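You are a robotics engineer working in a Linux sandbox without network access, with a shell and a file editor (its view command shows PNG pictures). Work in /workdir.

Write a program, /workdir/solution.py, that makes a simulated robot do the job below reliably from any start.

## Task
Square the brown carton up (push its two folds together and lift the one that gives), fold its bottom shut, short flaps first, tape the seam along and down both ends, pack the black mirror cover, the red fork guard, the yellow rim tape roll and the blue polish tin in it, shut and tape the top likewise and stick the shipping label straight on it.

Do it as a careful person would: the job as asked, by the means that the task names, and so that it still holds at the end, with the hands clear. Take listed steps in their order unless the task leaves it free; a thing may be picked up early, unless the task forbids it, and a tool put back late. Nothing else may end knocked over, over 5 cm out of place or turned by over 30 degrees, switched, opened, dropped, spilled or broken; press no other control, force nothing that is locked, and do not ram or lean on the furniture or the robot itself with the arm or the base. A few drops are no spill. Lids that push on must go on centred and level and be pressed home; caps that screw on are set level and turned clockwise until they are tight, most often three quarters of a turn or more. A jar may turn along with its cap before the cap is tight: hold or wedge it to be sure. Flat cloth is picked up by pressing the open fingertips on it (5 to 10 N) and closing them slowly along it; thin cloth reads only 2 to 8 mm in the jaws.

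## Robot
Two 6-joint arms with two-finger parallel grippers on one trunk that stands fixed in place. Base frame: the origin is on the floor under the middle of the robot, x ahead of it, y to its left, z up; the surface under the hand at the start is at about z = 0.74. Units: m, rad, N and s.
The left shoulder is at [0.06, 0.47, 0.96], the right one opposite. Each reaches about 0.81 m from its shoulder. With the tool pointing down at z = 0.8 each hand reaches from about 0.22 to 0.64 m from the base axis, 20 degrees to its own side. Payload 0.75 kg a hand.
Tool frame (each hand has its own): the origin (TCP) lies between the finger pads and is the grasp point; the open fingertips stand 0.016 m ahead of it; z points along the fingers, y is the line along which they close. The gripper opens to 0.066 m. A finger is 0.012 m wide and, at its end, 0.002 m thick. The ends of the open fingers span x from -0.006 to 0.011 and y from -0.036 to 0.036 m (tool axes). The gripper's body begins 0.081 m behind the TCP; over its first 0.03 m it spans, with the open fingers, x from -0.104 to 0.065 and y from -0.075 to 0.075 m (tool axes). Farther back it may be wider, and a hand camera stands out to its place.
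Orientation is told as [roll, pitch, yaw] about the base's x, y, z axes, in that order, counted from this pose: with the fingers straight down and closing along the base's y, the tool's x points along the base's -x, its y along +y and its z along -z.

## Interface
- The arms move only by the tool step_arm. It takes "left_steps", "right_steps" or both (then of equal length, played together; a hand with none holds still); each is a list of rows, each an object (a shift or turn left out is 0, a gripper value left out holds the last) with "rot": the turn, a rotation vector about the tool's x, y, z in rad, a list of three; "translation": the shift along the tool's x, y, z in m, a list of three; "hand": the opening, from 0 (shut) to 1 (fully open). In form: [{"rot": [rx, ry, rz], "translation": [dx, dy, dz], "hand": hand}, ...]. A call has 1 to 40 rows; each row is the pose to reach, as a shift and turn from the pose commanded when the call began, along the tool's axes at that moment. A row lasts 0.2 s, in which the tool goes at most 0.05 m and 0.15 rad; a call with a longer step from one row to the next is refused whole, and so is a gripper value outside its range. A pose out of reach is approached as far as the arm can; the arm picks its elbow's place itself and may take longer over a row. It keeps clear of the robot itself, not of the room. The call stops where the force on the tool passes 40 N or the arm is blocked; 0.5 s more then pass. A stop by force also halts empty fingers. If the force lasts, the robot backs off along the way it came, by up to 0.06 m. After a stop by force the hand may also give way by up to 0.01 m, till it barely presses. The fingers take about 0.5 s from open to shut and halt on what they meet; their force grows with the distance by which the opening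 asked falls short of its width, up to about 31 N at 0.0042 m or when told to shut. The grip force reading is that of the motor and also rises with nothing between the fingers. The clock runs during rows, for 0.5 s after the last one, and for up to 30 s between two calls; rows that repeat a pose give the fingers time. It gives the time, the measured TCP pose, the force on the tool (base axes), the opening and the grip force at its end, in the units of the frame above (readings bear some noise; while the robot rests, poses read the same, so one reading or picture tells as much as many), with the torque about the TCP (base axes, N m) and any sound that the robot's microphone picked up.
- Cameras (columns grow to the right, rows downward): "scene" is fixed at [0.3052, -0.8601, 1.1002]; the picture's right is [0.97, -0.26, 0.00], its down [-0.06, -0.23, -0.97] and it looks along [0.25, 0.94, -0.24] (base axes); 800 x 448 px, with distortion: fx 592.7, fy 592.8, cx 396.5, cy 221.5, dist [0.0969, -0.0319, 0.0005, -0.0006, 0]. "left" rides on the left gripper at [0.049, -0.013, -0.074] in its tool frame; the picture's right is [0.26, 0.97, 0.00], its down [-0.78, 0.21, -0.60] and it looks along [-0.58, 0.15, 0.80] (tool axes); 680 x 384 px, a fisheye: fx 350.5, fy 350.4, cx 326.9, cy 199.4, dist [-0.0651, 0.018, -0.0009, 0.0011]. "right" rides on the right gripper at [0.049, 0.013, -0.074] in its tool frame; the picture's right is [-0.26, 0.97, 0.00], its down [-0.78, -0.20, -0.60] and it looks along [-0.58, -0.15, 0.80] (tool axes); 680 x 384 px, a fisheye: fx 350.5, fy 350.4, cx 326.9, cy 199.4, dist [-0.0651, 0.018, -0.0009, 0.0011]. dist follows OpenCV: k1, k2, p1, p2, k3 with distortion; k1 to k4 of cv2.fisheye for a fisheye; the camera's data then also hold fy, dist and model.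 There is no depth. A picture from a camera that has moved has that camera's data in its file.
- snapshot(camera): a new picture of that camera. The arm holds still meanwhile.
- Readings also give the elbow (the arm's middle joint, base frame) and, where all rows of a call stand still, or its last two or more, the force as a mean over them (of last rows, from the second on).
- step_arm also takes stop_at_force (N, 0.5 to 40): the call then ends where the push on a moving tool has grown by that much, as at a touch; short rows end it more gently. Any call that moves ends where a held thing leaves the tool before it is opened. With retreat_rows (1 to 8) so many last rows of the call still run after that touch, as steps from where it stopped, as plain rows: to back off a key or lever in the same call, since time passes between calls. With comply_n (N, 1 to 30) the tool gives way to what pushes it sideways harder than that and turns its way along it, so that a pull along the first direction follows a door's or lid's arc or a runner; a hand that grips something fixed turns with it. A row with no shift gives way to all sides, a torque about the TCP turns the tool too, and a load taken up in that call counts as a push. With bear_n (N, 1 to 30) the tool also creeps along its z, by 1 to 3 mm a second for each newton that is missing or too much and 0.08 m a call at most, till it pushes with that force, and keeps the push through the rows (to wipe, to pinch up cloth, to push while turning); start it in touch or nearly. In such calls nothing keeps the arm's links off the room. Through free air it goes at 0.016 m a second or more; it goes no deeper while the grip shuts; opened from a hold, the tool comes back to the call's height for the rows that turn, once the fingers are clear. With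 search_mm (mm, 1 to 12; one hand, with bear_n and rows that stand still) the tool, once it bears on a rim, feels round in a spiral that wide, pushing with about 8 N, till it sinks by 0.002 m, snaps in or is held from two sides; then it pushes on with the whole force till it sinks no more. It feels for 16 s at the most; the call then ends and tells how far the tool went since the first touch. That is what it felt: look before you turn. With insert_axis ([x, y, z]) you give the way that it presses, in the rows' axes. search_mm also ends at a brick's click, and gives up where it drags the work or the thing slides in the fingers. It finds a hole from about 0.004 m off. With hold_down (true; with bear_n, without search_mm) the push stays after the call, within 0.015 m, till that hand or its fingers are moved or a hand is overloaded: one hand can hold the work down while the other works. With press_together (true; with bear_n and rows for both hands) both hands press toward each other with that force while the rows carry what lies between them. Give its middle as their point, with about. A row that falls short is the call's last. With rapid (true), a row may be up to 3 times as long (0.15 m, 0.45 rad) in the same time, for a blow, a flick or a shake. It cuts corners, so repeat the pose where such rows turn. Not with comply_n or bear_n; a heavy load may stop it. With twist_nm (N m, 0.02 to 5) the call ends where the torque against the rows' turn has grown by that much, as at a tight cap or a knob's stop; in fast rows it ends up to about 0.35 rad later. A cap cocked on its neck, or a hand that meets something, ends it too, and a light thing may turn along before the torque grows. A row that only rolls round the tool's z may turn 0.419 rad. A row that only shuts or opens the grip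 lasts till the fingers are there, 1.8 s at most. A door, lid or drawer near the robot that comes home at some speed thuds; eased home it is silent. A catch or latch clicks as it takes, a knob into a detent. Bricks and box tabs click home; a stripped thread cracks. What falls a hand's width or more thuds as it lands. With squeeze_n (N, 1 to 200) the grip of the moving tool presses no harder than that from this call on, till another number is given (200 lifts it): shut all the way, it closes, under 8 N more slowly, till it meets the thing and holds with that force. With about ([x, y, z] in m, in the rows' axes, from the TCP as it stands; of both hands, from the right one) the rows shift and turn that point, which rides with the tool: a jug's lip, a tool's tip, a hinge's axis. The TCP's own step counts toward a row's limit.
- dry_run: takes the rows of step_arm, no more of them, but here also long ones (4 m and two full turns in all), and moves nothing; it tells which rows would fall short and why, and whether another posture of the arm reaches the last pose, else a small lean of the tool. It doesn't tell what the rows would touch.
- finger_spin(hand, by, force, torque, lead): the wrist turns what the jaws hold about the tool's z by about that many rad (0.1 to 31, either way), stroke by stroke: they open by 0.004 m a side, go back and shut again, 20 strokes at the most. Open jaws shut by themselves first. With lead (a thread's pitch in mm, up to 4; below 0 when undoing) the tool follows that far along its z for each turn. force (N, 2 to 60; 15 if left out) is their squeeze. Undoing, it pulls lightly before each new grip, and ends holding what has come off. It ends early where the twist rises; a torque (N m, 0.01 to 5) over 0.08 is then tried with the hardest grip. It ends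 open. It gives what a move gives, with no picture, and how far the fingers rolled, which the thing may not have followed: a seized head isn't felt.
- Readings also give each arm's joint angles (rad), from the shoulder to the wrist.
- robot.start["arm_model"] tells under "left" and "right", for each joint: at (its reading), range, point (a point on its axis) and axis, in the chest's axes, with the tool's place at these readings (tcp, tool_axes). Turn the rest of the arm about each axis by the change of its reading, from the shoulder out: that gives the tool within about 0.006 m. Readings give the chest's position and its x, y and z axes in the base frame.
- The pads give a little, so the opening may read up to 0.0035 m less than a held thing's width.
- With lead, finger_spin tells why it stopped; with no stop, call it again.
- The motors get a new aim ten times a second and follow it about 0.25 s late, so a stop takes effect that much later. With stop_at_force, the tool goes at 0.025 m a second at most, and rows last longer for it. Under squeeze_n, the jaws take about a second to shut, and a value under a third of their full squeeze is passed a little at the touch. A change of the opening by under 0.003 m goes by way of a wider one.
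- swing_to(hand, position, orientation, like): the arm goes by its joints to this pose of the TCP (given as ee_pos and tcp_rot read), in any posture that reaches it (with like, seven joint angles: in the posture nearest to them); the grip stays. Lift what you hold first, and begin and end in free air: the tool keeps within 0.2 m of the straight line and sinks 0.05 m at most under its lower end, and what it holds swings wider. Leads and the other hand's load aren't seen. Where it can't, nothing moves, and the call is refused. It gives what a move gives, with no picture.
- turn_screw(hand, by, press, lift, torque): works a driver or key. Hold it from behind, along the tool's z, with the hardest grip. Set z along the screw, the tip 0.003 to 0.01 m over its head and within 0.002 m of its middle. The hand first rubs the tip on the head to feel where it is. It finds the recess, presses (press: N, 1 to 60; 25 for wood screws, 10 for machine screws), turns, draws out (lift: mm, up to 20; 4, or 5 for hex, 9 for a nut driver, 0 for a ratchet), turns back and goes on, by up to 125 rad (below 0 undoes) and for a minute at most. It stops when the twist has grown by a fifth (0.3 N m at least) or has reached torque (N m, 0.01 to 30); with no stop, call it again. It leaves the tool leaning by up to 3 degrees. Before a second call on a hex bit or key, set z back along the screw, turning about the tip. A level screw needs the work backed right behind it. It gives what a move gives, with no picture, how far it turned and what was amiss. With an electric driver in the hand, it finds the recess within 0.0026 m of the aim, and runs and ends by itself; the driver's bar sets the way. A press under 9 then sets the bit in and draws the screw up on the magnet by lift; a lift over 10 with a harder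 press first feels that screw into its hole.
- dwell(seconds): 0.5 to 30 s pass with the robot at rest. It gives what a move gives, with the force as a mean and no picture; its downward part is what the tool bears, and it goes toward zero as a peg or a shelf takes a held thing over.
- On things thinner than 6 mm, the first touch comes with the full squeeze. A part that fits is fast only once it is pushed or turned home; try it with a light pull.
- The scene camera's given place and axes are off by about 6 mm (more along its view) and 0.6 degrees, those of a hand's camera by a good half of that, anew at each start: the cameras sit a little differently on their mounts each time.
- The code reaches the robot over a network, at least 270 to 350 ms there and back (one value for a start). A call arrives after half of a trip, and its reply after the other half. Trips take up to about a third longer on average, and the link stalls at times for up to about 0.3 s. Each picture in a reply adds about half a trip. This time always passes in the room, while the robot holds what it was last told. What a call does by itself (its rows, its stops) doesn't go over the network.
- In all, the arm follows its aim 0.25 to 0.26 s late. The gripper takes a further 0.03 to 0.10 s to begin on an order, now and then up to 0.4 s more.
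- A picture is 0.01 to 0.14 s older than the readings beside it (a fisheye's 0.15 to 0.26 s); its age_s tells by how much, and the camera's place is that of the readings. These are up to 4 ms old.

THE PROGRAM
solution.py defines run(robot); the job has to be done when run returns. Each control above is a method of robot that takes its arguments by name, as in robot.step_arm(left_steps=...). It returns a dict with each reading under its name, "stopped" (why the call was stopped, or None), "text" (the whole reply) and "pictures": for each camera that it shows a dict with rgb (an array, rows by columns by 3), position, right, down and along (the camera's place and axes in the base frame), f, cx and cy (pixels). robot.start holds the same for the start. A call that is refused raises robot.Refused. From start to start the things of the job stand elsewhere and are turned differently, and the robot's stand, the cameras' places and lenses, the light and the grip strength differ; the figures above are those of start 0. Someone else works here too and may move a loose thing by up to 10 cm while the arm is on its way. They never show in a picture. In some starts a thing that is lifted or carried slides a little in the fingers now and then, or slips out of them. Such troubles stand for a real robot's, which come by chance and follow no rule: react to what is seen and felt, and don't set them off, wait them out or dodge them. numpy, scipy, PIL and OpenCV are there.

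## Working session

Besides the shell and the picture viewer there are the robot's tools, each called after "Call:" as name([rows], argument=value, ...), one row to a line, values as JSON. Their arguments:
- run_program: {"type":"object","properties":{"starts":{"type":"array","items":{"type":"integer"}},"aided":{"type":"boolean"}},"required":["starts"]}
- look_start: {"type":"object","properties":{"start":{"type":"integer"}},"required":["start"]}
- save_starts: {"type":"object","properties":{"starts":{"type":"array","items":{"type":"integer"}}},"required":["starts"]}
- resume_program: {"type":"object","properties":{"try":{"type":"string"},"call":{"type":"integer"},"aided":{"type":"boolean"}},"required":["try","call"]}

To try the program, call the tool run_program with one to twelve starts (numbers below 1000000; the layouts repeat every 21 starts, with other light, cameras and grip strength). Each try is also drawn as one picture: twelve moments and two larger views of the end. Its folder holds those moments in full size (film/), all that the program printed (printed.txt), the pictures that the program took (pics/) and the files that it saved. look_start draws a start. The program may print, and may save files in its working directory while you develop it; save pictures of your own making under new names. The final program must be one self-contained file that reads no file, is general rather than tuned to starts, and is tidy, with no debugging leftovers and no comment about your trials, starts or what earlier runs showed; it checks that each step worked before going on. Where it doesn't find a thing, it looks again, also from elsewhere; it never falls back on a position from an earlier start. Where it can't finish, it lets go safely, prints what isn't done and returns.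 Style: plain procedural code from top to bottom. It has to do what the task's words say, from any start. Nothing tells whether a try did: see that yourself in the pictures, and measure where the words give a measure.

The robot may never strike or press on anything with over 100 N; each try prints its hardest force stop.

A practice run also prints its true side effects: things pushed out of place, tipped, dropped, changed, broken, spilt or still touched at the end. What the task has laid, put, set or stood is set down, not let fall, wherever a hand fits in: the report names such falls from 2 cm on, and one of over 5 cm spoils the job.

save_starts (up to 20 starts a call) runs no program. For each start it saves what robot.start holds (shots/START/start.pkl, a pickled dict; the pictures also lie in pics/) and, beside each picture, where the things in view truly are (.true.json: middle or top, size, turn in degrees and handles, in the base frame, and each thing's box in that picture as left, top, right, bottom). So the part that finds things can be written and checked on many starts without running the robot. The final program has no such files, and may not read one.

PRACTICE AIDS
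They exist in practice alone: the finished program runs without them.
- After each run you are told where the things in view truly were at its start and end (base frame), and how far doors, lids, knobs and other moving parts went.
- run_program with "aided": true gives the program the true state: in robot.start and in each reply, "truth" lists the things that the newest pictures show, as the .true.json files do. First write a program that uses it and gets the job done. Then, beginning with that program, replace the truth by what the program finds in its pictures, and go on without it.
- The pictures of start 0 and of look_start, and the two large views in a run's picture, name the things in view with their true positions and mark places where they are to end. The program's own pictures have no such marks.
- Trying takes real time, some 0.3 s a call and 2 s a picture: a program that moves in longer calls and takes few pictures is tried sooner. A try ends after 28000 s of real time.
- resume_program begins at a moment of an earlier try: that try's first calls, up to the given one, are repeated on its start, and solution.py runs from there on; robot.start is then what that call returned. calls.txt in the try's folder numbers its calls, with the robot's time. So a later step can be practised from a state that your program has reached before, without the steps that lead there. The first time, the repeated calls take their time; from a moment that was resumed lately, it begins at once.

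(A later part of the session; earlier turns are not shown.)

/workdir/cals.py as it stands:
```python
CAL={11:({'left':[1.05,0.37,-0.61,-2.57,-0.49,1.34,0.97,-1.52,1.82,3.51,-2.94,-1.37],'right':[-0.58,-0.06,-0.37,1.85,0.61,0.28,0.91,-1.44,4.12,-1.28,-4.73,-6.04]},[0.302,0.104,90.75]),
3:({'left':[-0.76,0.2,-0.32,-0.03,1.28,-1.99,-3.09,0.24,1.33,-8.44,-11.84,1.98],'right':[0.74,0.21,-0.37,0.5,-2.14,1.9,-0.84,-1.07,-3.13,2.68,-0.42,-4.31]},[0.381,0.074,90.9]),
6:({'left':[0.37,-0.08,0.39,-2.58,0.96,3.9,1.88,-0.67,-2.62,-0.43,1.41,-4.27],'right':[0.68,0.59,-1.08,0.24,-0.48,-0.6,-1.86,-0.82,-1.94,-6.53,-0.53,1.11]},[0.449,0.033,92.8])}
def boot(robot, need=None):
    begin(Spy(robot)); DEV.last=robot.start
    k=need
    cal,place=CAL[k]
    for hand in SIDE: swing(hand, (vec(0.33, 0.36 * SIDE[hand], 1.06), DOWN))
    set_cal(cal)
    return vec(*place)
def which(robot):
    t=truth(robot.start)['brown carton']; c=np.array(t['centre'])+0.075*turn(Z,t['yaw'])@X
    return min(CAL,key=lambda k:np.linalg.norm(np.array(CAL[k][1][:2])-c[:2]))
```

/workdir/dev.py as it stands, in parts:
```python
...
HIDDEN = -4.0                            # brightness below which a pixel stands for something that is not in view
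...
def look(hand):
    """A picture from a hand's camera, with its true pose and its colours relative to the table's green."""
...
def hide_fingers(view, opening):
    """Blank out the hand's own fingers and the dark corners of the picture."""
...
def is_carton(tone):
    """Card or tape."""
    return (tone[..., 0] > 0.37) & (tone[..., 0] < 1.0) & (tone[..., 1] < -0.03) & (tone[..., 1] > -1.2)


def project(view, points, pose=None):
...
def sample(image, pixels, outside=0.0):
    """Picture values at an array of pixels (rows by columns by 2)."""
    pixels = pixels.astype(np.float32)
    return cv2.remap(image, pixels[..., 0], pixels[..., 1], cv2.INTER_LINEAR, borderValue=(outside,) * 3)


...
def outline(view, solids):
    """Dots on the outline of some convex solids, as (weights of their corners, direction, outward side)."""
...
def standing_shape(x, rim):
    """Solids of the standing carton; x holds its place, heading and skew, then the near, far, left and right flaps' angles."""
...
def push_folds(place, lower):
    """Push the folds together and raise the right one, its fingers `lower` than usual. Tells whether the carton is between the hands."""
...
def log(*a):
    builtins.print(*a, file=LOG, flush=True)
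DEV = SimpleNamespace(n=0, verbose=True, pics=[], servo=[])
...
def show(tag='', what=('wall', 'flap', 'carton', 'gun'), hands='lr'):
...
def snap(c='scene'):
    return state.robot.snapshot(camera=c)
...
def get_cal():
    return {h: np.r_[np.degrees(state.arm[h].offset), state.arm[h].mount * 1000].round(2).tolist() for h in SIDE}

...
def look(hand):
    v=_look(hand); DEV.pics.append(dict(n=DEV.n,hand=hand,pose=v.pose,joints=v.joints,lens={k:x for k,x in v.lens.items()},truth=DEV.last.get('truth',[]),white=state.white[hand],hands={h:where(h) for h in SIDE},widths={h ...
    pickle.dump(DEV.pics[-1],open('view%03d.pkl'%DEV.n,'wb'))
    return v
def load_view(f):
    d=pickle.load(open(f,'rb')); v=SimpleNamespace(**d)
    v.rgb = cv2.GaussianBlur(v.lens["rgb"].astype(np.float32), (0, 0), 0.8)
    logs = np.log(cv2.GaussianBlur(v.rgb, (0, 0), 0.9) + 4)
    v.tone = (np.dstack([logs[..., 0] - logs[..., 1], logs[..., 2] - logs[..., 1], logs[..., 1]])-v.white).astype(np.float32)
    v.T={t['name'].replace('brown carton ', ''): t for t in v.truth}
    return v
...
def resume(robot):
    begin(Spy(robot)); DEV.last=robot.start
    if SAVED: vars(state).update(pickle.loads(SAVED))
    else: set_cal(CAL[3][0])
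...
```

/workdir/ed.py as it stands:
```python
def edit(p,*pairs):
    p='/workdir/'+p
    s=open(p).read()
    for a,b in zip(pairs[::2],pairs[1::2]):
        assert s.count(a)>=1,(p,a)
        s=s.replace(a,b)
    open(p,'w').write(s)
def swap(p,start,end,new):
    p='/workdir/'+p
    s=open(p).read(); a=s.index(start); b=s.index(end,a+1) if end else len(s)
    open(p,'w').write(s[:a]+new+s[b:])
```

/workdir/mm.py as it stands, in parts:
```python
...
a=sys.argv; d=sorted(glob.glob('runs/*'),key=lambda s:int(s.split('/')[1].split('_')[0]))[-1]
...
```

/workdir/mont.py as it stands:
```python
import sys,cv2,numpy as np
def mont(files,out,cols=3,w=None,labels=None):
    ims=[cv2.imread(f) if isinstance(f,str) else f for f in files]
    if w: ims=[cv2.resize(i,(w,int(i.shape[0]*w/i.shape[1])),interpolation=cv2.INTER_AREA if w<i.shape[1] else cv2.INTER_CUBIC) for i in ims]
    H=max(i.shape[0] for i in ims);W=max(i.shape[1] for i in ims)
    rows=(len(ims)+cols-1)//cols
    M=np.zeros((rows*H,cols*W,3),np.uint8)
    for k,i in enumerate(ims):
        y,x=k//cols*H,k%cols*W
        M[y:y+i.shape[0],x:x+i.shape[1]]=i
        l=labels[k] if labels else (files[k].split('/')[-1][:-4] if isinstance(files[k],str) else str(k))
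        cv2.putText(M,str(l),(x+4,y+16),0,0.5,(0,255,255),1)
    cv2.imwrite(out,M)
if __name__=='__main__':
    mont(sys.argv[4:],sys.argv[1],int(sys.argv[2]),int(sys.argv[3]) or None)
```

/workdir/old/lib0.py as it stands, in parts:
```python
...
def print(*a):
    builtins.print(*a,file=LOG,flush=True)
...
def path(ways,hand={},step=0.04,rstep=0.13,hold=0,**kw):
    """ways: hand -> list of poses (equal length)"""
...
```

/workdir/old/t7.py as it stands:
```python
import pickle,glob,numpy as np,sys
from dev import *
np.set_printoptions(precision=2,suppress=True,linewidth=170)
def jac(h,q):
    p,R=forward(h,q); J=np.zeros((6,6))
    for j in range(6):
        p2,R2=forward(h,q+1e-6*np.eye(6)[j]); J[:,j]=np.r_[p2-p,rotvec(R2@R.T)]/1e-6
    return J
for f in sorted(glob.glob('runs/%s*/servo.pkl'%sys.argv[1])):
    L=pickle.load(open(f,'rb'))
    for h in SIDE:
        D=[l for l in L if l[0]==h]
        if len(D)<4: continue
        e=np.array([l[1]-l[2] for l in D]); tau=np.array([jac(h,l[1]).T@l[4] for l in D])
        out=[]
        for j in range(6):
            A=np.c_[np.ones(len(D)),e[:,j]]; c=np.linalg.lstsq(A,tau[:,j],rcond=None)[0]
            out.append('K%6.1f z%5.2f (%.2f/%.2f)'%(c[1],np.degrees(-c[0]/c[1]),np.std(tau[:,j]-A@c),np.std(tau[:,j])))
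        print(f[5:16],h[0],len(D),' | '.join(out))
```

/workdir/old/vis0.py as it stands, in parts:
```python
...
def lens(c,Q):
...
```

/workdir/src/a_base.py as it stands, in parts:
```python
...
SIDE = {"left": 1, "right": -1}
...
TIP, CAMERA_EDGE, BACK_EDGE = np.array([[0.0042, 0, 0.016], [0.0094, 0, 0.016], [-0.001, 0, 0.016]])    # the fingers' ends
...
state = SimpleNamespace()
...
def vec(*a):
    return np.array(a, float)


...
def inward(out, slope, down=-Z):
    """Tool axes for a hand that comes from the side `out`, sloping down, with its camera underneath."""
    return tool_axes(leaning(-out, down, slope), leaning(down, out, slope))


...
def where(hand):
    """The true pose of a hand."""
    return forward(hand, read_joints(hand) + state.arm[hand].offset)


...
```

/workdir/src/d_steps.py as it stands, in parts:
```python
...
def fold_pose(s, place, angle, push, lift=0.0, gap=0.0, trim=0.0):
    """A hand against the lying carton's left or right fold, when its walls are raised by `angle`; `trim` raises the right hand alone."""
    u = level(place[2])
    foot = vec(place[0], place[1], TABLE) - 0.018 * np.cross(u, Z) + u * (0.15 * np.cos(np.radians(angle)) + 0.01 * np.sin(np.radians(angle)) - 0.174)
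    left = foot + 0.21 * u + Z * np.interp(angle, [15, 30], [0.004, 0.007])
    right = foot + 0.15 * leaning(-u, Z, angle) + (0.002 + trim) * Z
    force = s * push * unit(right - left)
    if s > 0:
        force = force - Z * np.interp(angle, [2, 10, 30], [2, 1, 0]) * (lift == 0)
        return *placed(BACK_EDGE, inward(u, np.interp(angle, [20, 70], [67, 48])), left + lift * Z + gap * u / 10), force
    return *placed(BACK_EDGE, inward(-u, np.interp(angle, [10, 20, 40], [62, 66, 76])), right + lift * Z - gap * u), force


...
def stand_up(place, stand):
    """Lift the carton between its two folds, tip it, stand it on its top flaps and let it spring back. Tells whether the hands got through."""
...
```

```bash
cd /workdir; for s in 0 2 7 8; do ./lg 170 060_start$s | grep -v "fit_shape\|fit_arms\|fit_lying" | sed 's/np.float64//g' | tail -n +3| head -40; done
```

```text
< #35 calibrate = [  0.45    0.061 109.743] | carton [0.426 0.128 0.742] y-71.0 t0, LW 2
< #35 choose_places = ([  0.37   0.02 100.  ], [  0.37  -0.02 158.  ]) 
> #35 t65 square_up
      < #40 agreement = 0.884 
      ~ #45 True L e[ 0  2 -2] F[-2  8  1] R e[  4 -11  -8] F[  1 -11  -1]
    < #45 give = -0.013 
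  < #45 push_folds = True 
      ~ #46 True L e[-1 -3  0] F[ 2  2 -4] R e[-3  7  3] F[ 3 -5  4]
#46    corner_pose[(109.74325328781492), 40, 0, 55, 7] L e[-1 -3  0] F[ 2  2 -4] w50 R e[-3  7  3] F[ 3 -5  4] w50 | carton [0.432, 0.12, 0.78] y-71 t22, RW 54
      ~ #47 True L e[-3 -3 -1] F[-3  4  1] R e[-7  7 -1] F[-5 -4  2]
#47    corner_pose[(100.0), 90, 90, 20, 5] L e[-3 -3 -1] F[-3  4  1] w50 R e[-7  7 -1] F[-5 -4  2] w50 | carton [0.294, 0.046, 0.89] y-121 t92, RW 99
#48    corner_pose[(100.0), 102, 90, 20, 4] L e[-1 -3  0] F[-2  4  3] w50 R e[-4  5  0] F[-4 -4  4] w50 | carton [0.293, 0.036, 0.866] y-124 t90, RW 109
#49    corner_pose[(100.0), 55, 90, 20, 0] L e[-1  0 -4] F[ 3 -2 -4] w50 R e[-1  0 -5] F[ 4  2 -3] w50 | carton [0.308, 0.063, 0.866] y-110 t90, RW 71
  < #50 stand_up = True 
      < #59 agreement = 0.666 
      < #59 agreement = 0.247 
      < #64 agreement = 0.756 
  < #64 find_standing = box([0.369 0.02 ] a250.4 sk-17.2 fl[0 1 0 0]) | carton [0.308 0.063 0.866] y-110.0 t90, RW 71
#71    fork_pose[(72.7882703070936), 0, 0.035] L e[0 0 0] F[-2  1  1] w33 R e[-1  0 -2] F[-4 -2  1] w33 | carton [0.308, 0.063, 0.866] y-110 t90, RW 71
      ~ #72 True L e[-1 -4  3] F[-2  6  1] R e[-7  6  0] F[-5 -4  0]
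#72    fork_pose[(129.0), 4] L e[-1 -4  3] F[-2  6  1] w33 R e[-7  6  0] F[-5 -4  0] w33 | carton [0.288, 0.012, 0.866] y-130 t90, RW 133
#74    fork_pose[85, 0, 0.02] L e[0 0 0] F[ 2 -2 -3] w33 R e[ 0  0 -4] F[ 5  3 -2] w33 | carton [0.297, 0.042, 0.866] y-120 t90, RW 98
#75    fork_pose[85, 0, 0.07] L e[1 0 0] F[ 3 -2 -2] w33 R e[ 0  0 -4] F[ 5  2 -2] w33 | carton [0.297, 0.042, 0.866] y-120 t90, RW 98
        < #84 agreement = 0.700 
    < #84 find_standing = box([0.368 0.018] a240.9 sk8.8 fl[0 1 0 0]) | carton [0.297 0.042 0.866] y-120.0 t90, RW 98
  < #84 overbend = box([0.368 0.018] a240.9 sk8.8 fl[0 1 0 0]) 
< #84 square_up = box([0.368 0.018] a240.9 sk8.8 fl[0 1 0 0]) 
> #84 t0 turn_to
      < #96 agreement = 0.688 
  < #96 find_standing = box([ 0.36  -0.011] a158.6 sk-1.1 fl[ 0  1 -1  0]) | carton [0.389 0.057 0.866] y158.0 t90, RW 90
< #96 turn_to = box([ 0.36  -0.011] a158.6 sk-1.1 fl[ 0  1 -1  0]) 
< #35 choose_places = ([  0.37   0.02 100.  ], [  0.37  -0.02 158.  ]) 
> #35 t65 square_up
      < #40 agreement = 0.748 
      ~ #45 True L e[ -5 -16   7] F[ 0 -2  2] R e[-19  26  -6] F[ 0  0 -2]
    < #45 give = 0.046 
  < #46 push_folds = False 
        < #53 agreement = 0.988 
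  < #53 find_lying = [  0.474  -0.01  103.127   2.   ] | carton [0.453 0.066 0.742] y-76.0 t0, RW 2
      < #58 agreement = 0.731 
      ~ #59 True L e[-3  3  0] F[-6  4 12] R e[ 0 10  9] F[-4  2 10]
      ~ #60 True L e[-2  4  0] F[-9  7 11] R e[2 5 7] F[-4 -1  6]
      ~ #62 True L e[ 0 -3  0] F[-1  6  0] R e[2 3 9] F[ -6 -11  11]
      ~ #63 True L e[ -6 -16   7] F[0 0 2] R e[-19  29  -6] F[ 0 -1 -3]
    < #63 give = 0.048 
  < #64 push_folds = False 
        < #71 agreement = 0.993 
  < #71 find_lying = [  0.478  -0.026 104.249   2.   ] | carton [0.456 0.05  0.742] y-75.0 t0, RW 2
      < #76 agreement = 0.727 
      ~ #77 True L e[-2  2  0] F[-1  2  7] R e[ 5 12 20] F[-3  3 17]
      ~ #78 True L e[-2  3  0] F[-5  6  8] R e[ 8  9 16] F[-3  0 14]
      ~ #79 True L e[ 0 -3  0] F[-1  2  1] R e[ 3 12  9] F[1 0 6]
      ~ #80 True L e[ 0 -4  0] F[-1  5  0] R e[ 3 13 12] F[ 2 -4 10]
      ~ #81 True L e[ -5 -16   7] F[0 0 1] R e[-18  29  -6] F[ 0  1 -3]
    < #81 give = 0.049 
      ~ #82 True L e[-2 -2 -3] F[ 4 -2 -4] R e[-3 -3 -8] F[ 4  1 -2]
  < #82 push_folds = False 
      ~ #85 True R e[-3 -3 -8] F[ 0  0 -3]
        < #89 agreement = 0.983 
  < #89 find_lying = [  0.475  -0.04  103.521   2.   ] | carton [0.454 0.037 0.742] y-76.0 t0, RW 2
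      < #94 agreement = 0.698 
      ~ #95 True L e[-3  2  0] F[-4  4 10] R e[10 16 30] F[-3  3 23]
      ~ #96 True L e[-2  2  0] F[-8  7 11] R e[13 13 27] F[-2  0 23]
      ~ #97 True L e[1 0 0] F[-3  5  4] R e[15  9 28] F[-1 -3 24]
      ~ #98 True L e[ 0 -9  3] F[ 0  4 -1] R e[-4 25 11] F[2 0 8]
      ~ #99 True L e[ -6 -16   8] F[-1  0  2] R e[-19  27  -5] F[ 1  0 -4]
    < #99 give = 0.046 
  < #100 push_folds = False 
      ~ #103 True R e[-3 -2 -8] F[-1  2 -2]
        < #107 agreement = 0.963 
  < #107 find_lying = [  0.473  -0.055 102.675   2.   ] | carton [0.453 0.022 0.742] y-77.0 t0, RW 2
< #35 choose_places = ([  0.37   0.02 100.  ], [  0.37  -0.02 158.  ]) 
> #35 t61 square_up
      < #40 agreement = 0.932 
    < #45 give = -0.002 
  < #45 push_folds = True 
#46    corner_pose[(86.58834039466917), 40, 0, 55, 7] L e[-3 -6 -1] F[ 5  3 -2] w50 R e[2 3 3] F[ 1 -5  4] w50 | carton [0.385, 0.053, 0.78] y-94 t21, RW 54
      ~ #47 True L e[ 0 -4 -1] F[-4  4  2] R e[-6  7 -2] F[-4 -5  2]
#47    corner_pose[(100.0), 90, 90, 20, 5] L e[ 0 -4 -1] F[-4  4  2] w50 R e[-6  7 -2] F[-4 -5  2] w50 | carton [0.294, 0.046, 0.889] y-119 t90, RW 99
#48    corner_pose[(100.0), 102, 90, 20, 4] L e[ 0 -3  0] F[-4  3  3] w50 R e[-4  5 -1] F[-5 -4  2] w50 | carton [0.292, 0.035, 0.866] y-122 t90, RW 110
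#49    corner_pose[(100.0), 55, 90, 20, 0] L e[ 0 -1 -2] F[ 3 -1 -4] w50 R e[-1  0 -6] F[ 6  3 -4] w50 | carton [0.306, 0.064, 0.866] y-109 t90, RW 73
  < #50 stand_up = True 
      < #59 agreement = 0.929 
  < #59 find_standing = box([0.368 0.023] a251.1 sk-17.0 fl[-1  1  0 -1]) | carton [0.306 0.064 0.866] y-109.0 t90, RW 73
#66    fork_pose[(73.04587977791334), 0, 0.035] L e[-1  0 -1] F[-3  2  2] w33 R e[-1  1 -3] F[-5 -2  2] w33 | carton [0.306, 0.064, 0.866] y-109 t90, RW 73
      ~ #67 True L e[ 0 -3  4] F[-2  6  1] R e[-7  6  0] F[-5 -4  1]
#67    fork_pose[(129.0), 4] L e[ 0 -3  4] F[-2  6  1] w33 R e[-7  6  0] F[-5 -4  1] w33 | carton [0.288, 0.011, 0.867] y-126 t90, RW 134
#69    fork_pose[85, 0, 0.02] L e[ 0 -1  1] F[ 3 -3 -2] w33 R e[-1 -1 -5] F[ 4  2 -3] w33 | carton [0.293, 0.044, 0.866] y-117 t90, RW 98
#70    fork_pose[85, 0, 0.07] L e[ 2 -1  0] F[ 3 -1 -2] w33 R e[-1  0 -7] F[ 5  2 -3] w33 | carton [0.293, 0.044, 0.866] y-117 t90, RW 98
        < #79 agreement = 0.932 
    < #79 find_standing = box([0.366 0.023] a242.8 sk8.3 fl[-1  1  0 -1]) | carton [0.293 0.044 0.866] y-117.0 t90, RW 98
  < #79 overbend = box([0.366 0.023] a242.8 sk8.3 fl[-1  1  0 -1]) 
< #79 square_up = box([0.366 0.023] a242.8 sk8.3 fl[-1  1  0 -1]) 
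> #79 t0 turn_to
      < #91 agreement = 0.896 
  < #91 find_standing = box([ 0.361 -0.01 ] a158.6 sk0.0 fl[-1  0 -1 -1]) | carton [0.389 0.059 0.866] y159.0 t90, FBF -1, RW 90
< #91 turn_to = box([ 0.361 -0.01 ] a158.6 sk0.0 fl[-1  0 -1 -1]) 
< #35 choose_places = ([  0.37   0.02 100.  ], [  0.37  -0.03 158.  ]) 
> #35 t63 square_up
      < #40 agreement = 0.979 
      ~ #45 True L e[ 6  7 -1] F[ 0  7 -1] R e[-2 -6 -6] F[-2 -6 -4]
    < #45 give = -0.013 
  < #45 push_folds = True 
#46    corner_pose[(55.911433732748975), 40, 0, 55, 7] L e[-4 -3 -5] F[ 3  5 -2] w50 R e[2 2 2] F[ 0  0 -1] w50 | carton [0.483, 0.041, 0.778] y-124 t20, RW 52
      ~ #47 True L e[-1 -3  1] F[-3  4  2] R e[-7  8 -1] F[-4 -5  2]
#47    corner_pose[(100.0), 90, 90, 20, 5] L e[-1 -3  1] F[-3  4  2] w50 R e[-7  8 -1] F[-4 -5  2] w50 | carton [0.286, 0.055, 0.869] y-121 t90, FBF 1, RW 99
#48    corner_pose[(100.0), 102, 90, 20, 4] L e[ 0 -3  0] F[-3  4  4] w50 R e[-4  6  0] F[-3 -4  3] w50 | carton [0.281, 0.048, 0.866] y-127 t90, FBF 1, RW 99
#49    corner_pose[(100.0), 55, 90, 20, 0] L e[-1  0 -2] F[ 2 -2 -3] w50 R e[ 0  0 -6] F[ 5  2 -3] w50 | carton [0.292, 0.057, 0.866] y-116 t90, RW 65
  < #50 stand_up = True 
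      < #59 agreement = 0.860 
  < #59 find_standing = box([ 0.346 -0.006] a242.6 sk-23.6 fl[0 1 1 1]) | carton [0.292 0.057 0.866] y-116.0 t90, FBF 1, RW 65
#66    fork_pose[(66.36936641964871), 0, 0.035] L e[ 0 -1  0] F[-3  2  1] w33 R e[-1  0 -1] F[-4 -3  0] w33 | carton [0.292, 0.057, 0.866] y-116 t90, FBF 1, RW 
#67    fork_pose[(129.0), 4] L e[-2 -4  3] F[-1  5  1] w33 R e[-3  4  1] F[-4 -5  1] w33 | carton [0.263, 0.003, 0.866] y-136 t90, FBF 1, RW 133
#69    fork_pose[85, 0, 0.02] L e[ 0  0 -2] F[ 4 -3 -3] w33 R e[-2 -1 -3] F[ 4  2 -3] w33 | carton [0.274, 0.037, 0.866] y-128 t90, FBF 1, RW 98
#70    fork_pose[85, 0, 0.07] L e[ 1  1 -1] F[ 4 -2 -3] w33 R e[-1  0 -3] F[ 3  2 -3] w33 | carton [0.274, 0.037, 0.866] y-128 t90, FBF 1, RW 98
        < #78 agreement = 0.746 
    < #78 find_standing = box([ 0.346 -0.006] a230.6 sk8.6 fl[0 1 1 0]) | carton [0.274 0.037 0.866] y-128.0 t90, FBF 1, RW 98
  < #78 overbend = box([ 0.346 -0.006] a230.6 sk8.6 fl[0 1 1 0]) 
< #78 square_up = box([ 0.346 -0.006] a230.6 sk8.6 fl[0 1 1 0]) 
> #78 t0 turn_to
      < #90 agreement = 0.862 
  < #90 find_standing = box([ 0.361 -0.02 ] a158.0 sk0.4 fl[ 0  0  0 -1]) | carton [0.383 0.057 0.866] y159.0 t90, RW 90
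< #90 turn_to = box([ 0.361 -0.02 ] a158.0 sk0.4 fl[ 0  0  0 -1]) 
```

```bash
cd /workdir; cat > exp.py <<'E'
def run(robot):
    resume(robot); state.views=[]; log(get_cal())
    place=vec(*PL,2)
    global both
    b=both
    def both(*a,**k):
        r=b(*a,**k); show(str(a[-1][1:]).replace('np.float64',''),('carton','right wall')); log('   edge z',[round((where(h)[0]+where(h)[1]@BACK_EDGE)[2],4) for h in SIDE]); look('right'); snap(); return r
    push_folds(place,0)
E
grep "calibrate" runs/060_start2/log.txt; sed -i 's/\*PL/0.464,0.002,102.3/' exp.py; cat runs/060_start2/log.txt | head -8; cat mm.py | head -20
```

```text
< #35 calibrate = [  0.466  -0.    101.217] | carton [0.448 0.077 0.742] y-78.0 t0, LBF 0, RBF 0
  < #35 fit_arms = [  0.466  -0.    101.217] 
< #35 calibrate = [  0.466  -0.    101.217] | carton [0.448 0.077 0.742] y-78.0 t0, LBF 0, RBF 0
< #35 choose_places = ([  0.37   0.02 100.  ], [  0.37  -0.02 158.  ]) 
> #35 t65 square_up
      < #40 agreement = 0.748 
    < #40 fit_shape = [  0.465  -0.001 101.32    1.983] 
  < #40 fit_lying = [  0.465  -0.001 101.32    1.983] | BBF 0, BW 178, carton [0.448 0.077 0.742] y-78.0 t0, FBF 0, LBF 0, LTF 0, LW 2, RBF 0, RW 2
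      ~ #45 True L e[ -5 -16   7] F[ 0 -2  2] R e[-19  26  -6] F[ 0  0 -2]
# usage: mm.py x0 x1 y0 y1 scale cols nscene [hand n] : scene crops + last hand pictures of last run
import sys,glob,cv2,numpy as np
from mont import *
a=sys.argv; d=sorted(glob.glob('runs/*'),key=lambda s:int(s.split('/')[1].split('_')[0]))[-1]
x0,x1,y0,y1=map(int,a[1:5]); s=float(a[5])
g=sorted(glob.glob(d+'/pics/*scene.png'),key=lambda x:int(x.split('/')[-1].split('_')[0]))[-int(a[7]):]
mont([cv2.resize(np.clip(cv2.imread(x)[y0:y1,x0:x1]*1.25,0,255).astype(np.uint8),None,fx=s,fy=s,interpolation=cv2.INTER_AREA if s<1 else cv2.INTER_CUBIC) for x in g],'tmp/m1.png',int(a[6]),None,[x.split('/')[-1][:4] for x in g])
if len(a)>8:
    f=sorted(glob.glob(d+'/pics/*%s.png'%a[8]),key=lambda x:int(x.split('/')[-1].split('_')[0]))[-int(a[9]):]
    A=cv2.imread('tmp/m1.png'); b=np.hstack([cv2.imread(x) for x in f]); k=min(1,A.shape[1]/b.shape[1]); b=cv2.resize(b,None,fx=k,fy=k,interpolation=cv2.INTER_AREA); w=max(A.shape[1],b.shape[1])
    cv2.imwrite('tmp/m1.png',np.vstack([np.pad(x,((0,0),(0,w-x.shape[1]),(0,0))) for x in (A,b)]))
```

View /workdir/runs/060_start2/film.png

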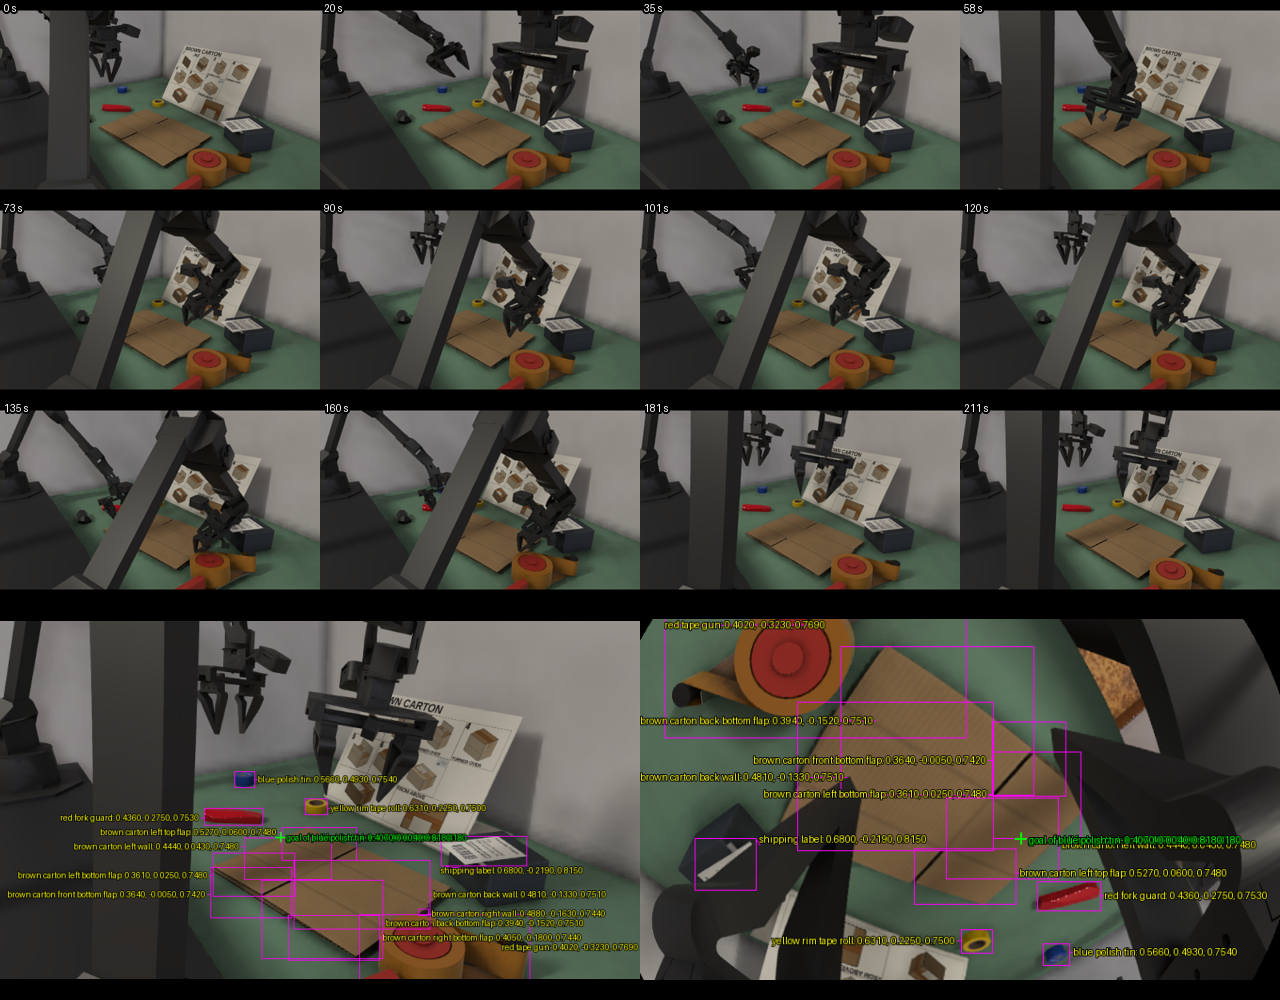

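```bash
cd /workdir; sed -i 's/0.464,0.002,102.3/0.466,0.0,101.217/' exp.py; ./mk 060_start2 40
```

```text
(no output)
```

Call:
resume_program(try="060_start2", call=40, aided=true)

```text
start 2: the program ran to its end; ended at 93 s after 16 calls; force stops 0; side effects: none; picture: runs/061_start2/film.png
truly, at the start (base frame, m): brown carton middle [0.448, 0.077, 0.742], turned -78.0 degrees; black mirror cover middle [0.278, 0.262, 0.755], turned -98.0 degrees; brown carton inside top [0.404, 0.068, 0.818], turned -78.0 degrees; red fork guard middle [0.436, 0.275, 0.753], turned 139.0 degrees; yellow rim tape roll middle [0.631, 0.225, 0.75], turned 159.0 degrees; blue polish tin middle [0.566, 0.493, 0.754], turned -73.0 degrees; shipping label middle [0.68, -0.219, 0.815], turned -107.0 degrees; brown carton back bottom flap middle [0.391, -0.088, 0.751], turned to 0.0 degrees (shut 90.0, open 0.0); brown carton front bottom flap middle [0.361, 0.059, 0.742], turned to 0.0 degrees (shut 90.0, open 0.0); brown carton left bottom flap middle [0.359, 0.089, 0.748], turned to 0.0 degrees (shut 90.0, open 0.0); brown carton right bottom flap middle [0.4, -0.116, 0.744], turned to -0.0 degrees (shut 90.0, open 0.0); brown carton back wall middle [0.478, -0.07, 0.751], turned to 178.0 degrees (shut 90.0, open 0.0); brown carton left wall middle [0.442, 0.106, 0.748], turned to 2.0 degrees (shut 90.0, open 0.0); brown carton right wall middle [0.484, -0.1, 0.744], turned to 2.0 degrees (shut 90.0, open 0.0); brown carton left top flap middle [0.525, 0.123, 0.748], turned to 0.0 degrees (shut 90.0, open 0.0); brown carton back top flap middle [0.565, -0.052, 0.751], turned to 0.0 degrees (shut 90.0, open 0.0)
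truly, at the end (base frame, m): brown carton middle [0.445, 0.058, 0.742], turned -77.0 degrees; black mirror cover middle [0.278, 0.262, 0.755], turned -98.0 degrees; brown carton inside top [0.401, 0.048, 0.818], turned -77.0 degrees; red fork guard middle [0.436, 0.275, 0.753], turned 139.0 degrees; yellow rim tape roll middle [0.631, 0.225, 0.75], turned 159.0 degrees; blue polish tin middle [0.566, 0.493, 0.754], turned -73.0 degrees; shipping label middle [0.68, -0.219, 0.815], turned -107.0 degrees; red tape gun middle [0.428, -0.298, 0.769], turned 5.0 degrees; brown carton left wall middle [0.438, 0.088, 0.748], turned to 2.0 degrees (shut 90.0, open 0.0); brown carton right wall middle [0.485, -0.117, 0.744], turned to 2.0 degrees (shut 90.0, open 0.0); brown carton left bottom flap middle [0.355, 0.069, 0.748], turned to 0.0 degrees (shut 90.0, open 0.0); brown carton right bottom flap middle [0.402, -0.136, 0.745], turned to 0.2 degrees (shut 90.0, open 0.0); brown carton back wall middle [0.478, -0.088, 0.751], turned to 178.0 degrees (shut 90.0, open 0.0); brown carton left top flap middle [0.521, 0.107, 0.748], turned to -0.0 degrees (shut 90.0, open 0.0); brown carton back bottom flap middle [0.392, -0.108, 0.751], turned to -0.0 degrees (shut 90.0, open 0.0); brown carton right top flap middle [0.568, -0.098, 0.745], turned to 0.3 degrees (shut 90.0, open 0.0)
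truly, parts that move: brown carton back bottom flap turns from 90 (shut) to 0 (open) degrees: 0 at the start, 0 to 0 on the way, -0 at the end; brown carton front bottom flap turns from 90 (shut) to 0 (open) degrees: 0 at the start, 0 to 0 on the way, 0 at the end; brown carton left bottom flap turns from 90 (shut) to 0 (open) degrees: 0 at the start, 0 to 0 on the way, 0 at the end; brown carton right bottom flap turns from 90 (shut) to 0 (open) degrees: -0 at the start, -0 to 0.2 on the way, 0.2 at the end; brown carton back wall turns from 90 (shut) to 0 (open) degrees: 178 at the start, 178 to 178 on the way, 178 at the end; brown carton left wall turns from 90 (shut) to 0 (open) degrees: 2 at the start, 2 to 2 on the way, 2 at the end; brown carton right wall turns from 90 (shut) to 0 (open) degrees: 2 at the start, 2 to 2 on the way, 2 at the end; brown carton left top flap turns from 90 (shut) to 0 (open) degrees: 0 at the start, 0 to 0 on the way, -0 at the end
```

```bash
cd /workdir; ./lg 220; python3 mm.py 400 720 220 440 1.6 4 5 right 4
```

```text
/workdir/runs/061_start2
{'left': [0.72, 0.16, -0.01, -1.04, -1.63, -3.28, -3.51, 2.03, 7.77, 4.83, -5.64, -4.23], 'right': [0.52, 0.24, -0.06, -2.35, -0.58, 0.97, 4.54, -0.31, 0.14, 0.06, -2.82, 3.85]}
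    ~ #41 True L e[-3  0  0] F[-2  2  9] R e[-3  9  5] F[-4  0  8]
#41 ((2.0), 0, 0, 0.015, 0.001) L e[-3  0  0] F[-2  2  9] w50 R e[-3  9  5] F[-4  0  8] w50 | carton [0.448, 0.077, 0.742] y-78 t0, RW 2
   edge z [np.float64(0.7438), np.float64(0.753)]
#44 ((2.0), 0, 0, 0.007, 0) L e[-3  1  0] F[-8  7 12] w49 R e[0 3 2] F[-5 -2  5] w50 | carton [0.448, 0.078, 0.743] y-78 t1, RW 2
   edge z [np.float64(0.7438), np.float64(0.7495)]
#47 ((2.0), 2, 0, 0, (-0.0018083641820802578)) L e[0 0 0] F[-5  6  5] w50 R e[0 4 3] F[-3 -4  5] w50 | carton [0.449, 0.082, 0.745] y-79 t2
   edge z [np.float64(0.7438), np.float64(0.7481)]
#50 ((2.0), 6, 0, 0, (-0.002426538642520626)) L e[1 0 0] F[-2  9  2] w50 R e[0 4 4] F[-2 -8  5] w50 | carton [0.449, 0.082, 0.745] y-79 t2, RW 2
   edge z [np.float64(0.7438), np.float64(0.7485)]
    ~ #53 True L e[ -6 -17   7] F[0 0 2] R e[-19  27  -6] F[ 0 -1 -2]
#53 (30, 8) L e[ -6 -17   7] F[0 0 2] w50 R e[-19  27  -6] F[ 0 -1 -2] w50 | carton [0.445, 0.058, 0.742] y-77 t0, RW 2
   edge z [np.float64(0.7541), np.float64(0.8108)]
  < #55 give = 0.047 
< #56 push_folds = False 
```

View /workdir/tmp/m1.png

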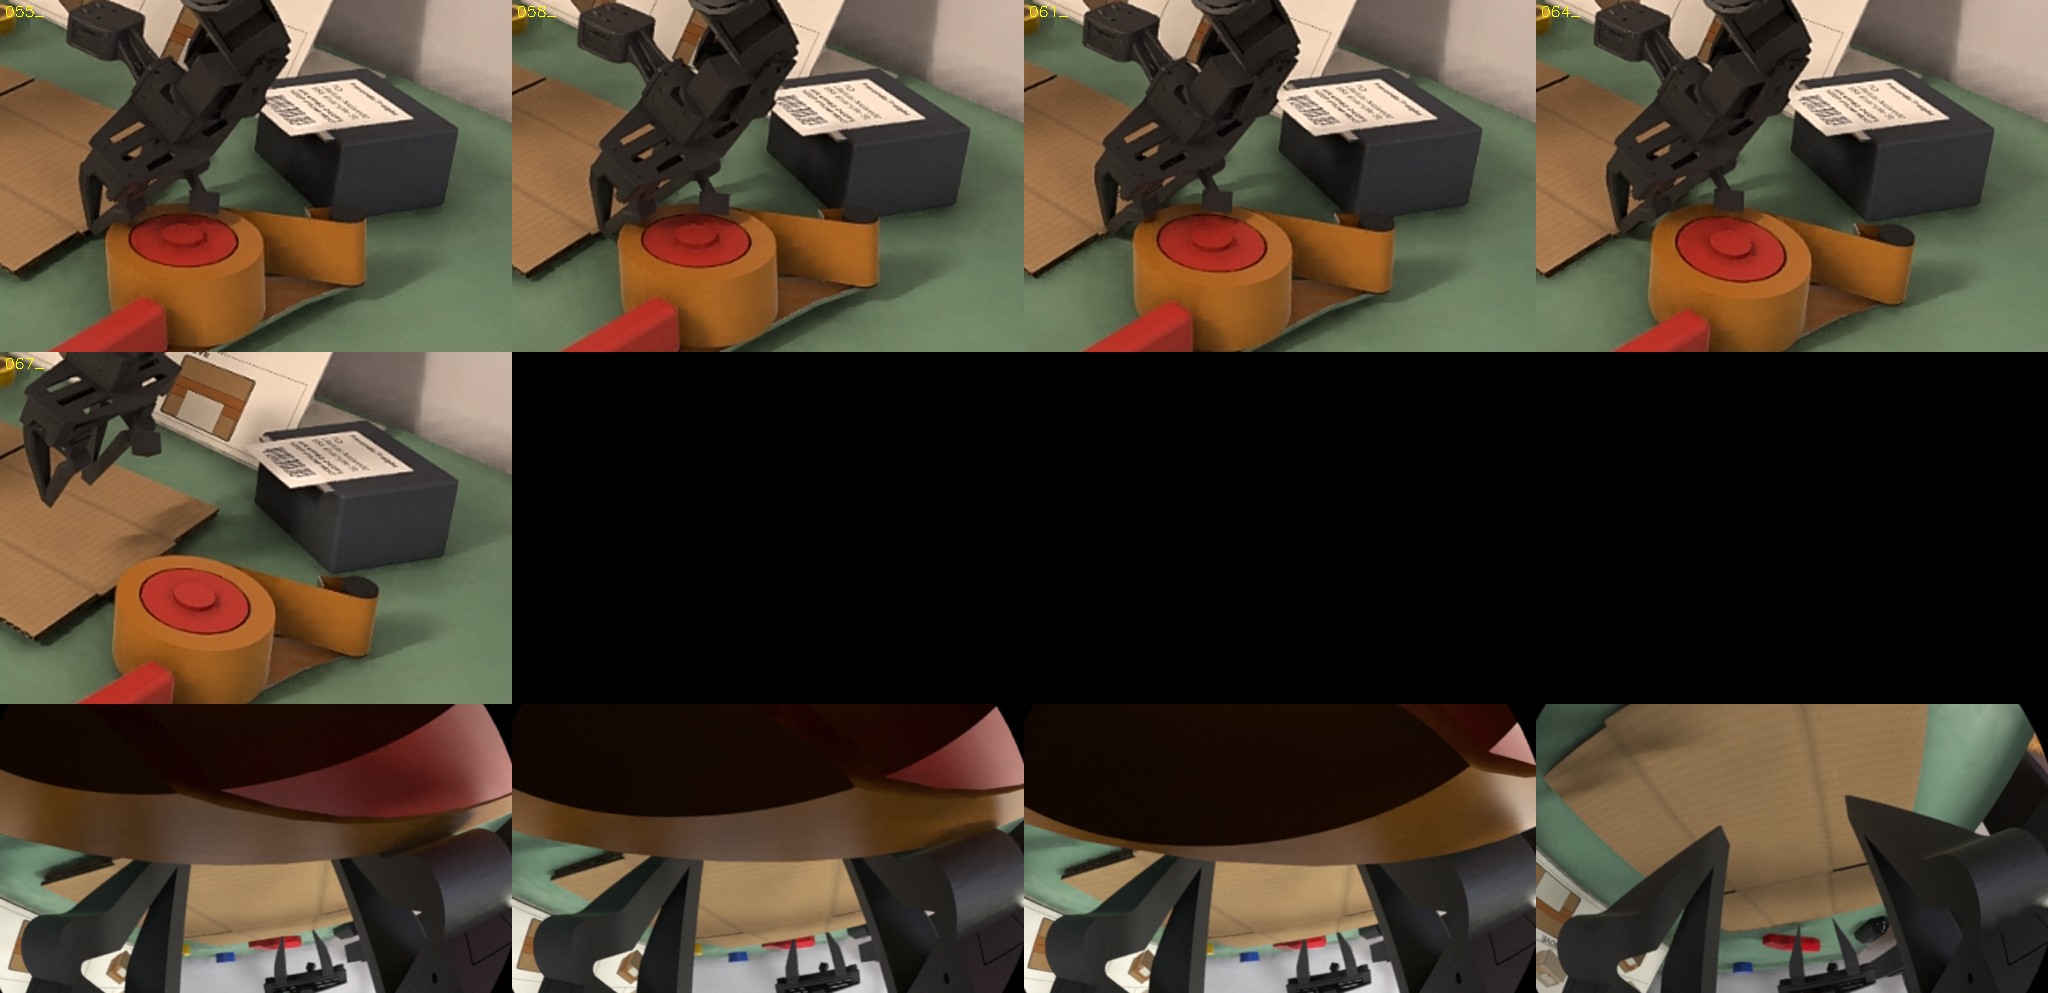

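```bash
cd /workdir; python3 - <<'E'
from ed import *
edit('src/d_steps.py','inward(-u, np.interp(angle, [10, 20, 40], [62, 66, 76]))','inward(-u, np.interp(angle, [20, 40], [73, 76]))','(0.002 + trim) * Z','(0.0015 + trim) * Z')
E
cat > exp.py <<'E'
def run(robot):
    resume(robot); state.views=[]; DEV.watch=('fold_pose','corner_pose')
    place=vec(0.466,0.0,101.217,2)
    both(fold_pose,(place,2,0,0.04,0.015))
    if push_folds(place,0): stand_up(place,state.site[0])
E
./mk 060_start2 40; cat tv.py; cat tmp/t7.py
```

```text
from dev import *
import glob
from cals import CAL
from mont import mont
state.arm={h:SimpleNamespace(mount=np.array(CAL[3][0][h][6:])/1000) for h in SIDE}
def V(run): 
    out=[]
    for f in sorted(glob.glob('runs/%s*/view*.pkl'%run)):
        v=load_view(f); v.f=f
        out.append(hide_fingers(v,getattr(v,'widths',{}).get(v.hand,0.066)))
    return out
def draw(v,solids=None,test=None,s=1):
    a=v.lens['rgb'][...,::-1].copy(); h=v.tone[...,2]<HIDDEN; a[h]=a[h]//2+np.array([60,0,0],np.uint8)
    if test is not None:
        for c in cv2.findContours(test(v.tone).astype(np.uint8),cv2.RETR_LIST,cv2.CHAIN_APPROX_NONE)[0]: cv2.drawContours(a,[c],0,(255,0,255),1)
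    if solids is not None:
        d=outline(v,solids)
        for p in project(v,d[0]@np.concatenate(solids)): cv2.circle(a,(int(round(p[0])),int(round(p[1]))),1,(0,255,255),-1)
    return a
import sys,re; sys.path.insert(0,'/workdir')
from tv import *
r,n=sys.argv[1],int(sys.argv[2]); rim=UPRIGHT if len(sys.argv)>3 else UPTURNED
vs={int(v.f[-7:-4]):v for v in V(r)}
for l in open(glob.glob('runs/%s*/log.txt'%r)[0]):
    m=re.search(r'#(\d+) fit_shape = \(\[(.*)\], ([\d.]+)',l)
    if m and int(m[1])==n:
        x=np.array(m[2].split(),float)
        s=standing_shape(x,rim) if len(x)==8 else lying_shape(x)
        mont([draw(vs[k],s,is_carton) for k in (n-1,n)],'tmp/m1.png',2,None,None)
```

Call:
resume_program(try="060_start2", call=40, aided=true)

```text
start 2: the program ran to its end; ended at 104 s after 11 calls; force stops 0; side effects: none; picture: runs/062_start2/film.png
truly, at the start (base frame, m): brown carton middle [0.448, 0.077, 0.742], turned -78.0 degrees; black mirror cover middle [0.278, 0.262, 0.755], turned -98.0 degrees; brown carton inside top [0.404, 0.068, 0.818], turned -78.0 degrees; red fork guard middle [0.436, 0.275, 0.753], turned 139.0 degrees; yellow rim tape roll middle [0.631, 0.225, 0.75], turned 159.0 degrees; blue polish tin middle [0.566, 0.493, 0.754], turned -73.0 degrees; shipping label middle [0.68, -0.219, 0.815], turned -107.0 degrees; brown carton back bottom flap middle [0.391, -0.088, 0.751], turned to 0.0 degrees (shut 90.0, open 0.0); brown carton front bottom flap middle [0.361, 0.059, 0.742], turned to 0.0 degrees (shut 90.0, open 0.0); brown carton left bottom flap middle [0.359, 0.089, 0.748], turned to 0.0 degrees (shut 90.0, open 0.0); brown carton right bottom flap middle [0.4, -0.116, 0.744],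 turned to -0.0 degrees (shut 90.0, open 0.0); brown carton back wall middle [0.478, -0.07, 0.751], turned to 178.0 degrees (shut 90.0, open 0.0); brown carton left wall middle [0.442, 0.106, 0.748], turned to 2.0 degrees (shut 90.0, open 0.0); brown carton right wall middle [0.484, -0.1, 0.744], turned to 2.0 degrees (shut 90.0, open 0.0); brown carton left top flap middle [0.525, 0.123, 0.748], turned to 0.0 degrees (shut 90.0, open 0.0); brown carton back top flap middle [0.565, -0.052, 0.751], turned to 0.0 degrees (shut 90.0, open 0.0)
truly, at the end (base frame, m): brown carton middle [0.302, 0.068, 0.866], turned -109.0 degrees; black mirror cover middle [0.278, 0.262, 0.755], turned -98.0 degrees; brown carton inside top [0.375, 0.043, 0.911], turned -109.0 degrees; red fork guard middle [0.436, 0.275, 0.753], turned 139.0 degrees; yellow rim tape roll middle [0.631, 0.225, 0.75], turned 159.0 degrees; blue polish tin middle [0.566, 0.493, 0.754], turned -73.0 degrees; shipping label middle [0.68, -0.219, 0.815], turned -107.0 degrees; brown carton left bottom flap middle [0.4, 0.124, 0.951], turned to 0.0 degrees (shut 90.0, open 0.0); brown carton left wall middle [0.4, 0.124, 0.866], turned to 72.8 degrees (shut 90.0, open 0.0); brown carton right bottom flap middle [0.328, -0.077, 0.951], turned to -0.0 degrees (shut 90.0, open 0.0); brown carton right wall middle [0.329, -0.077, 0.866], turned to 72.8 degrees (shut 90.0, open 0.0); brown carton front bottom flap middle [0.302, 0.068, 0.955], turned to 0.0 degrees (shut 90.0, open 0.0); brown carton back bottom flap middle [0.426, -0.022, 0.955], turned to 0.0 degrees (shut 90.0, open 0.0); brown carton back wall middle [0.426, -0.022, 0.866], turned to 107.2 degrees (shut 90.0, open 0.0); red tape gun middle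 [0.428, -0.292, 0.769], turned 6.0 degrees; brown carton left top flap middle [0.4, 0.124, 0.782], turned to 0.0 degrees (shut 90.0, open 0.0)
truly, parts that move: brown carton back bottom flap turns from 90 (shut) to 0 (open) degrees: 0 at the start, 0 to 0 on the way, 0 at the end; brown carton front bottom flap turns from 90 (shut) to 0 (open) degrees: 0 at the start, 0 to 0 on the way, 0 at the end; brown carton left bottom flap turns from 90 (shut) to 0 (open) degrees: 0 at the start, 0 to 0 on the way, 0 at the end; brown carton right bottom flap turns from 90 (shut) to 0 (open) degrees: -0 at the start, -0 to -0 on the way, -0 at the end; brown carton back wall turns from 90 (shut) to 0 (open) degrees: 178 at the start, 69.9 to 178 on the way, 107.2 at the end; brown carton left wall turns from 90 (shut) to 0 (open) degrees: 2 at the start, 2 to 110.1 on the way, 72.8 at the end; brown carton right wall turns from 90 (shut) to 0 (open) degrees: 2 at the start, 2 to 110.1 on the way, 72.8 at the end; brown carton left top flap turns from 90 (shut) to 0 (open) degrees: 0 at the start, 0 to 0 on the way, 0 at the end
```

```bash
cd /workdir; ./lg 220| sed 's/np.float64//g'; cat > tmp/t8.py <<'E'
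import sys; sys.path.insert(0,'/workdir')
from tv import *
import dev
run,n=sys.argv[1],int(sys.argv[2]); x=np.array(eval(sys.argv[3])); rim=float(sys.argv[4])
import glob
d=glob.glob('/workdir/runs/%s'%run)[0]
vars(state).update(pickle.load(open(d+'/state_%d.pkl'%n,'rb')))
ims=[]
for k in (n-1,n):
    v=hide_fingers(load_view(d+'/view%03d.pkl'%k),0.066)
    solids=standing_shape(x,rim); im=np.clip(v.lens['rgb'][...,::-1]*1.3,0,255).astype(np.uint8).copy()
    w,_,out=outline(v,solids); P=w@np.concatenate(solids); m=project(v,P); st=project(v,P+out*1e-4)-m; st*=4/np.linalg.norm(st,axis=1,keepdims=True)
    i,o=sample(v.tone,np.array([m-st,m+st]),-9.0)
    good=is_carton(i)&~is_carton(o)&(o[:,2]>HIDDEN); b1=is_carton(o); b2=~is_carton(i)&(i[:,2]>-0.7)
    for p,g,a,b in zip(m,good,b1,b2): cv2.circle(im,tuple(p.astype(int)),2,(0,255,0) if g else (0,0,255) if a else (255,0,0) if b else (128,128,128),-1)
    print(good.sum(),b1.sum(),b2.sum(),len(m), np.median(o[b1],0) if b1.any() else '', np.median(i[b2],0) if b2.any() else '', np.median(i[good],0))
    ims+=[im,cv2.cvtColor((is_carton(v.tone)*255).astype(np.uint8),cv2.COLOR_GRAY2BGR)]
from mont import mont
mont(ims,'/workdir/tmp/m.png',2)
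E
python3 tmp/t8.py 060_start0 96 "[0.36,-0.011,158.6,-1.1,0,1,-1,0]" 0.9165
```

```text
/workdir/runs/062_start2
#41    fold_pose[2, 0, 0.04, 0.015] L e[-1 -1 -2] F[-1  0  2] w50 R e[-2  1 -3] F[-2 -2 -2] w50 | carton [0.448, 0.077, 0.742] y-78 t0, RW 2
#42    fold_pose[(2.0), 0, 0, 0.015, 0.001] L e[-4  1  0] F[-7  6 13] w49 R e[-2  2  0] F[1 1 2] w50 | carton [0.448, 0.077, 0.742] y-78 t0, RW 2
#43    fold_pose[(2.0), 0, 0, 0.007, 0] L e[-4  2  0] F[-7  7 13] w49 R e[ 1  0 -1] F[-5 -3  2] w50 | carton [0.448, 0.077, 0.742] y-79 t0, RW 2
#44    fold_pose[(2.0), 2, 0, 0, (0.0006649342468548092)] L e[-1  1  0] F[-6  9  9] w50 R e[ 0 -1 -1] F[-2 -6  1] w50 | carton [0.447, 0.083, 0.742] y-79 t0, RW 2
#45    fold_pose[(2.0), 6, 0, 0, (0.0013012026239162646)] L e[0 1 0] F[-6 11  3] w50 R e[1 0 1] F[ -2 -11   0] w50 | carton [0.449, 0.083, 0.743] y-78 t0, RW 2
#46    fold_pose[30, 8] L e[0 0 0] F[-1  8  0] w50 R e[ 2 -4 -4] F[ 3 -9  0] w50 | carton [0.452, 0.066, 0.744] y-79 t1, RW 29
  < #46 give = -0.004 
< #46 push_folds = True 
#47    corner_pose[(101.217), 40, 0, 55, 7] L e[-2 -5 -1] F[ 3  2 -3] w50 R e[-2  5  3] F[ 2 -6  3] w50 | carton [0.449, 0.065, 0.78] y-78 t21, RW 54
    ~ #48 True L e[-3 -4  1] F[-4  3  1] R e[-6  6 -3] F[-5 -4  2]
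#48    corner_pose[(100.0), 90, 90, 20, 5] L e[-3 -4  1] F[-4  3  1] w50 R e[-6  6 -3] F[-5 -4  2] w50 | carton [0.29, 0.049, 0.896] y-119 t92, RW 99
#49    corner_pose[(100.0), 102, 90, 20, 4] L e[-1 -3  0] F[-3  3  3] w50 R e[-5  5 -2] F[-5 -4  3] w50 | carton [0.289, 0.04, 0.866] y-123 t90, RW 110
#50    corner_pose[(100.0), 55, 90, 20, 0] L e[-3 -1 -3] F[ 4 -2 -4] w50 R e[-1  1 -5] F[ 5  1 -4] w50 | carton [0.302, 0.068, 0.866] y-109 t90, RW 72
< #51 stand_up = True 
149 70 1 283 [ 0.57  -0.177 -0.185] [ 0.326  0.045 -0.098] [ 0.436 -0.148 -0.641]
160 58 14 326 [ 0.571 -0.263 -0.275] [ 0.355 -0.03  -0.297] [ 0.415 -0.086 -0.275]
```

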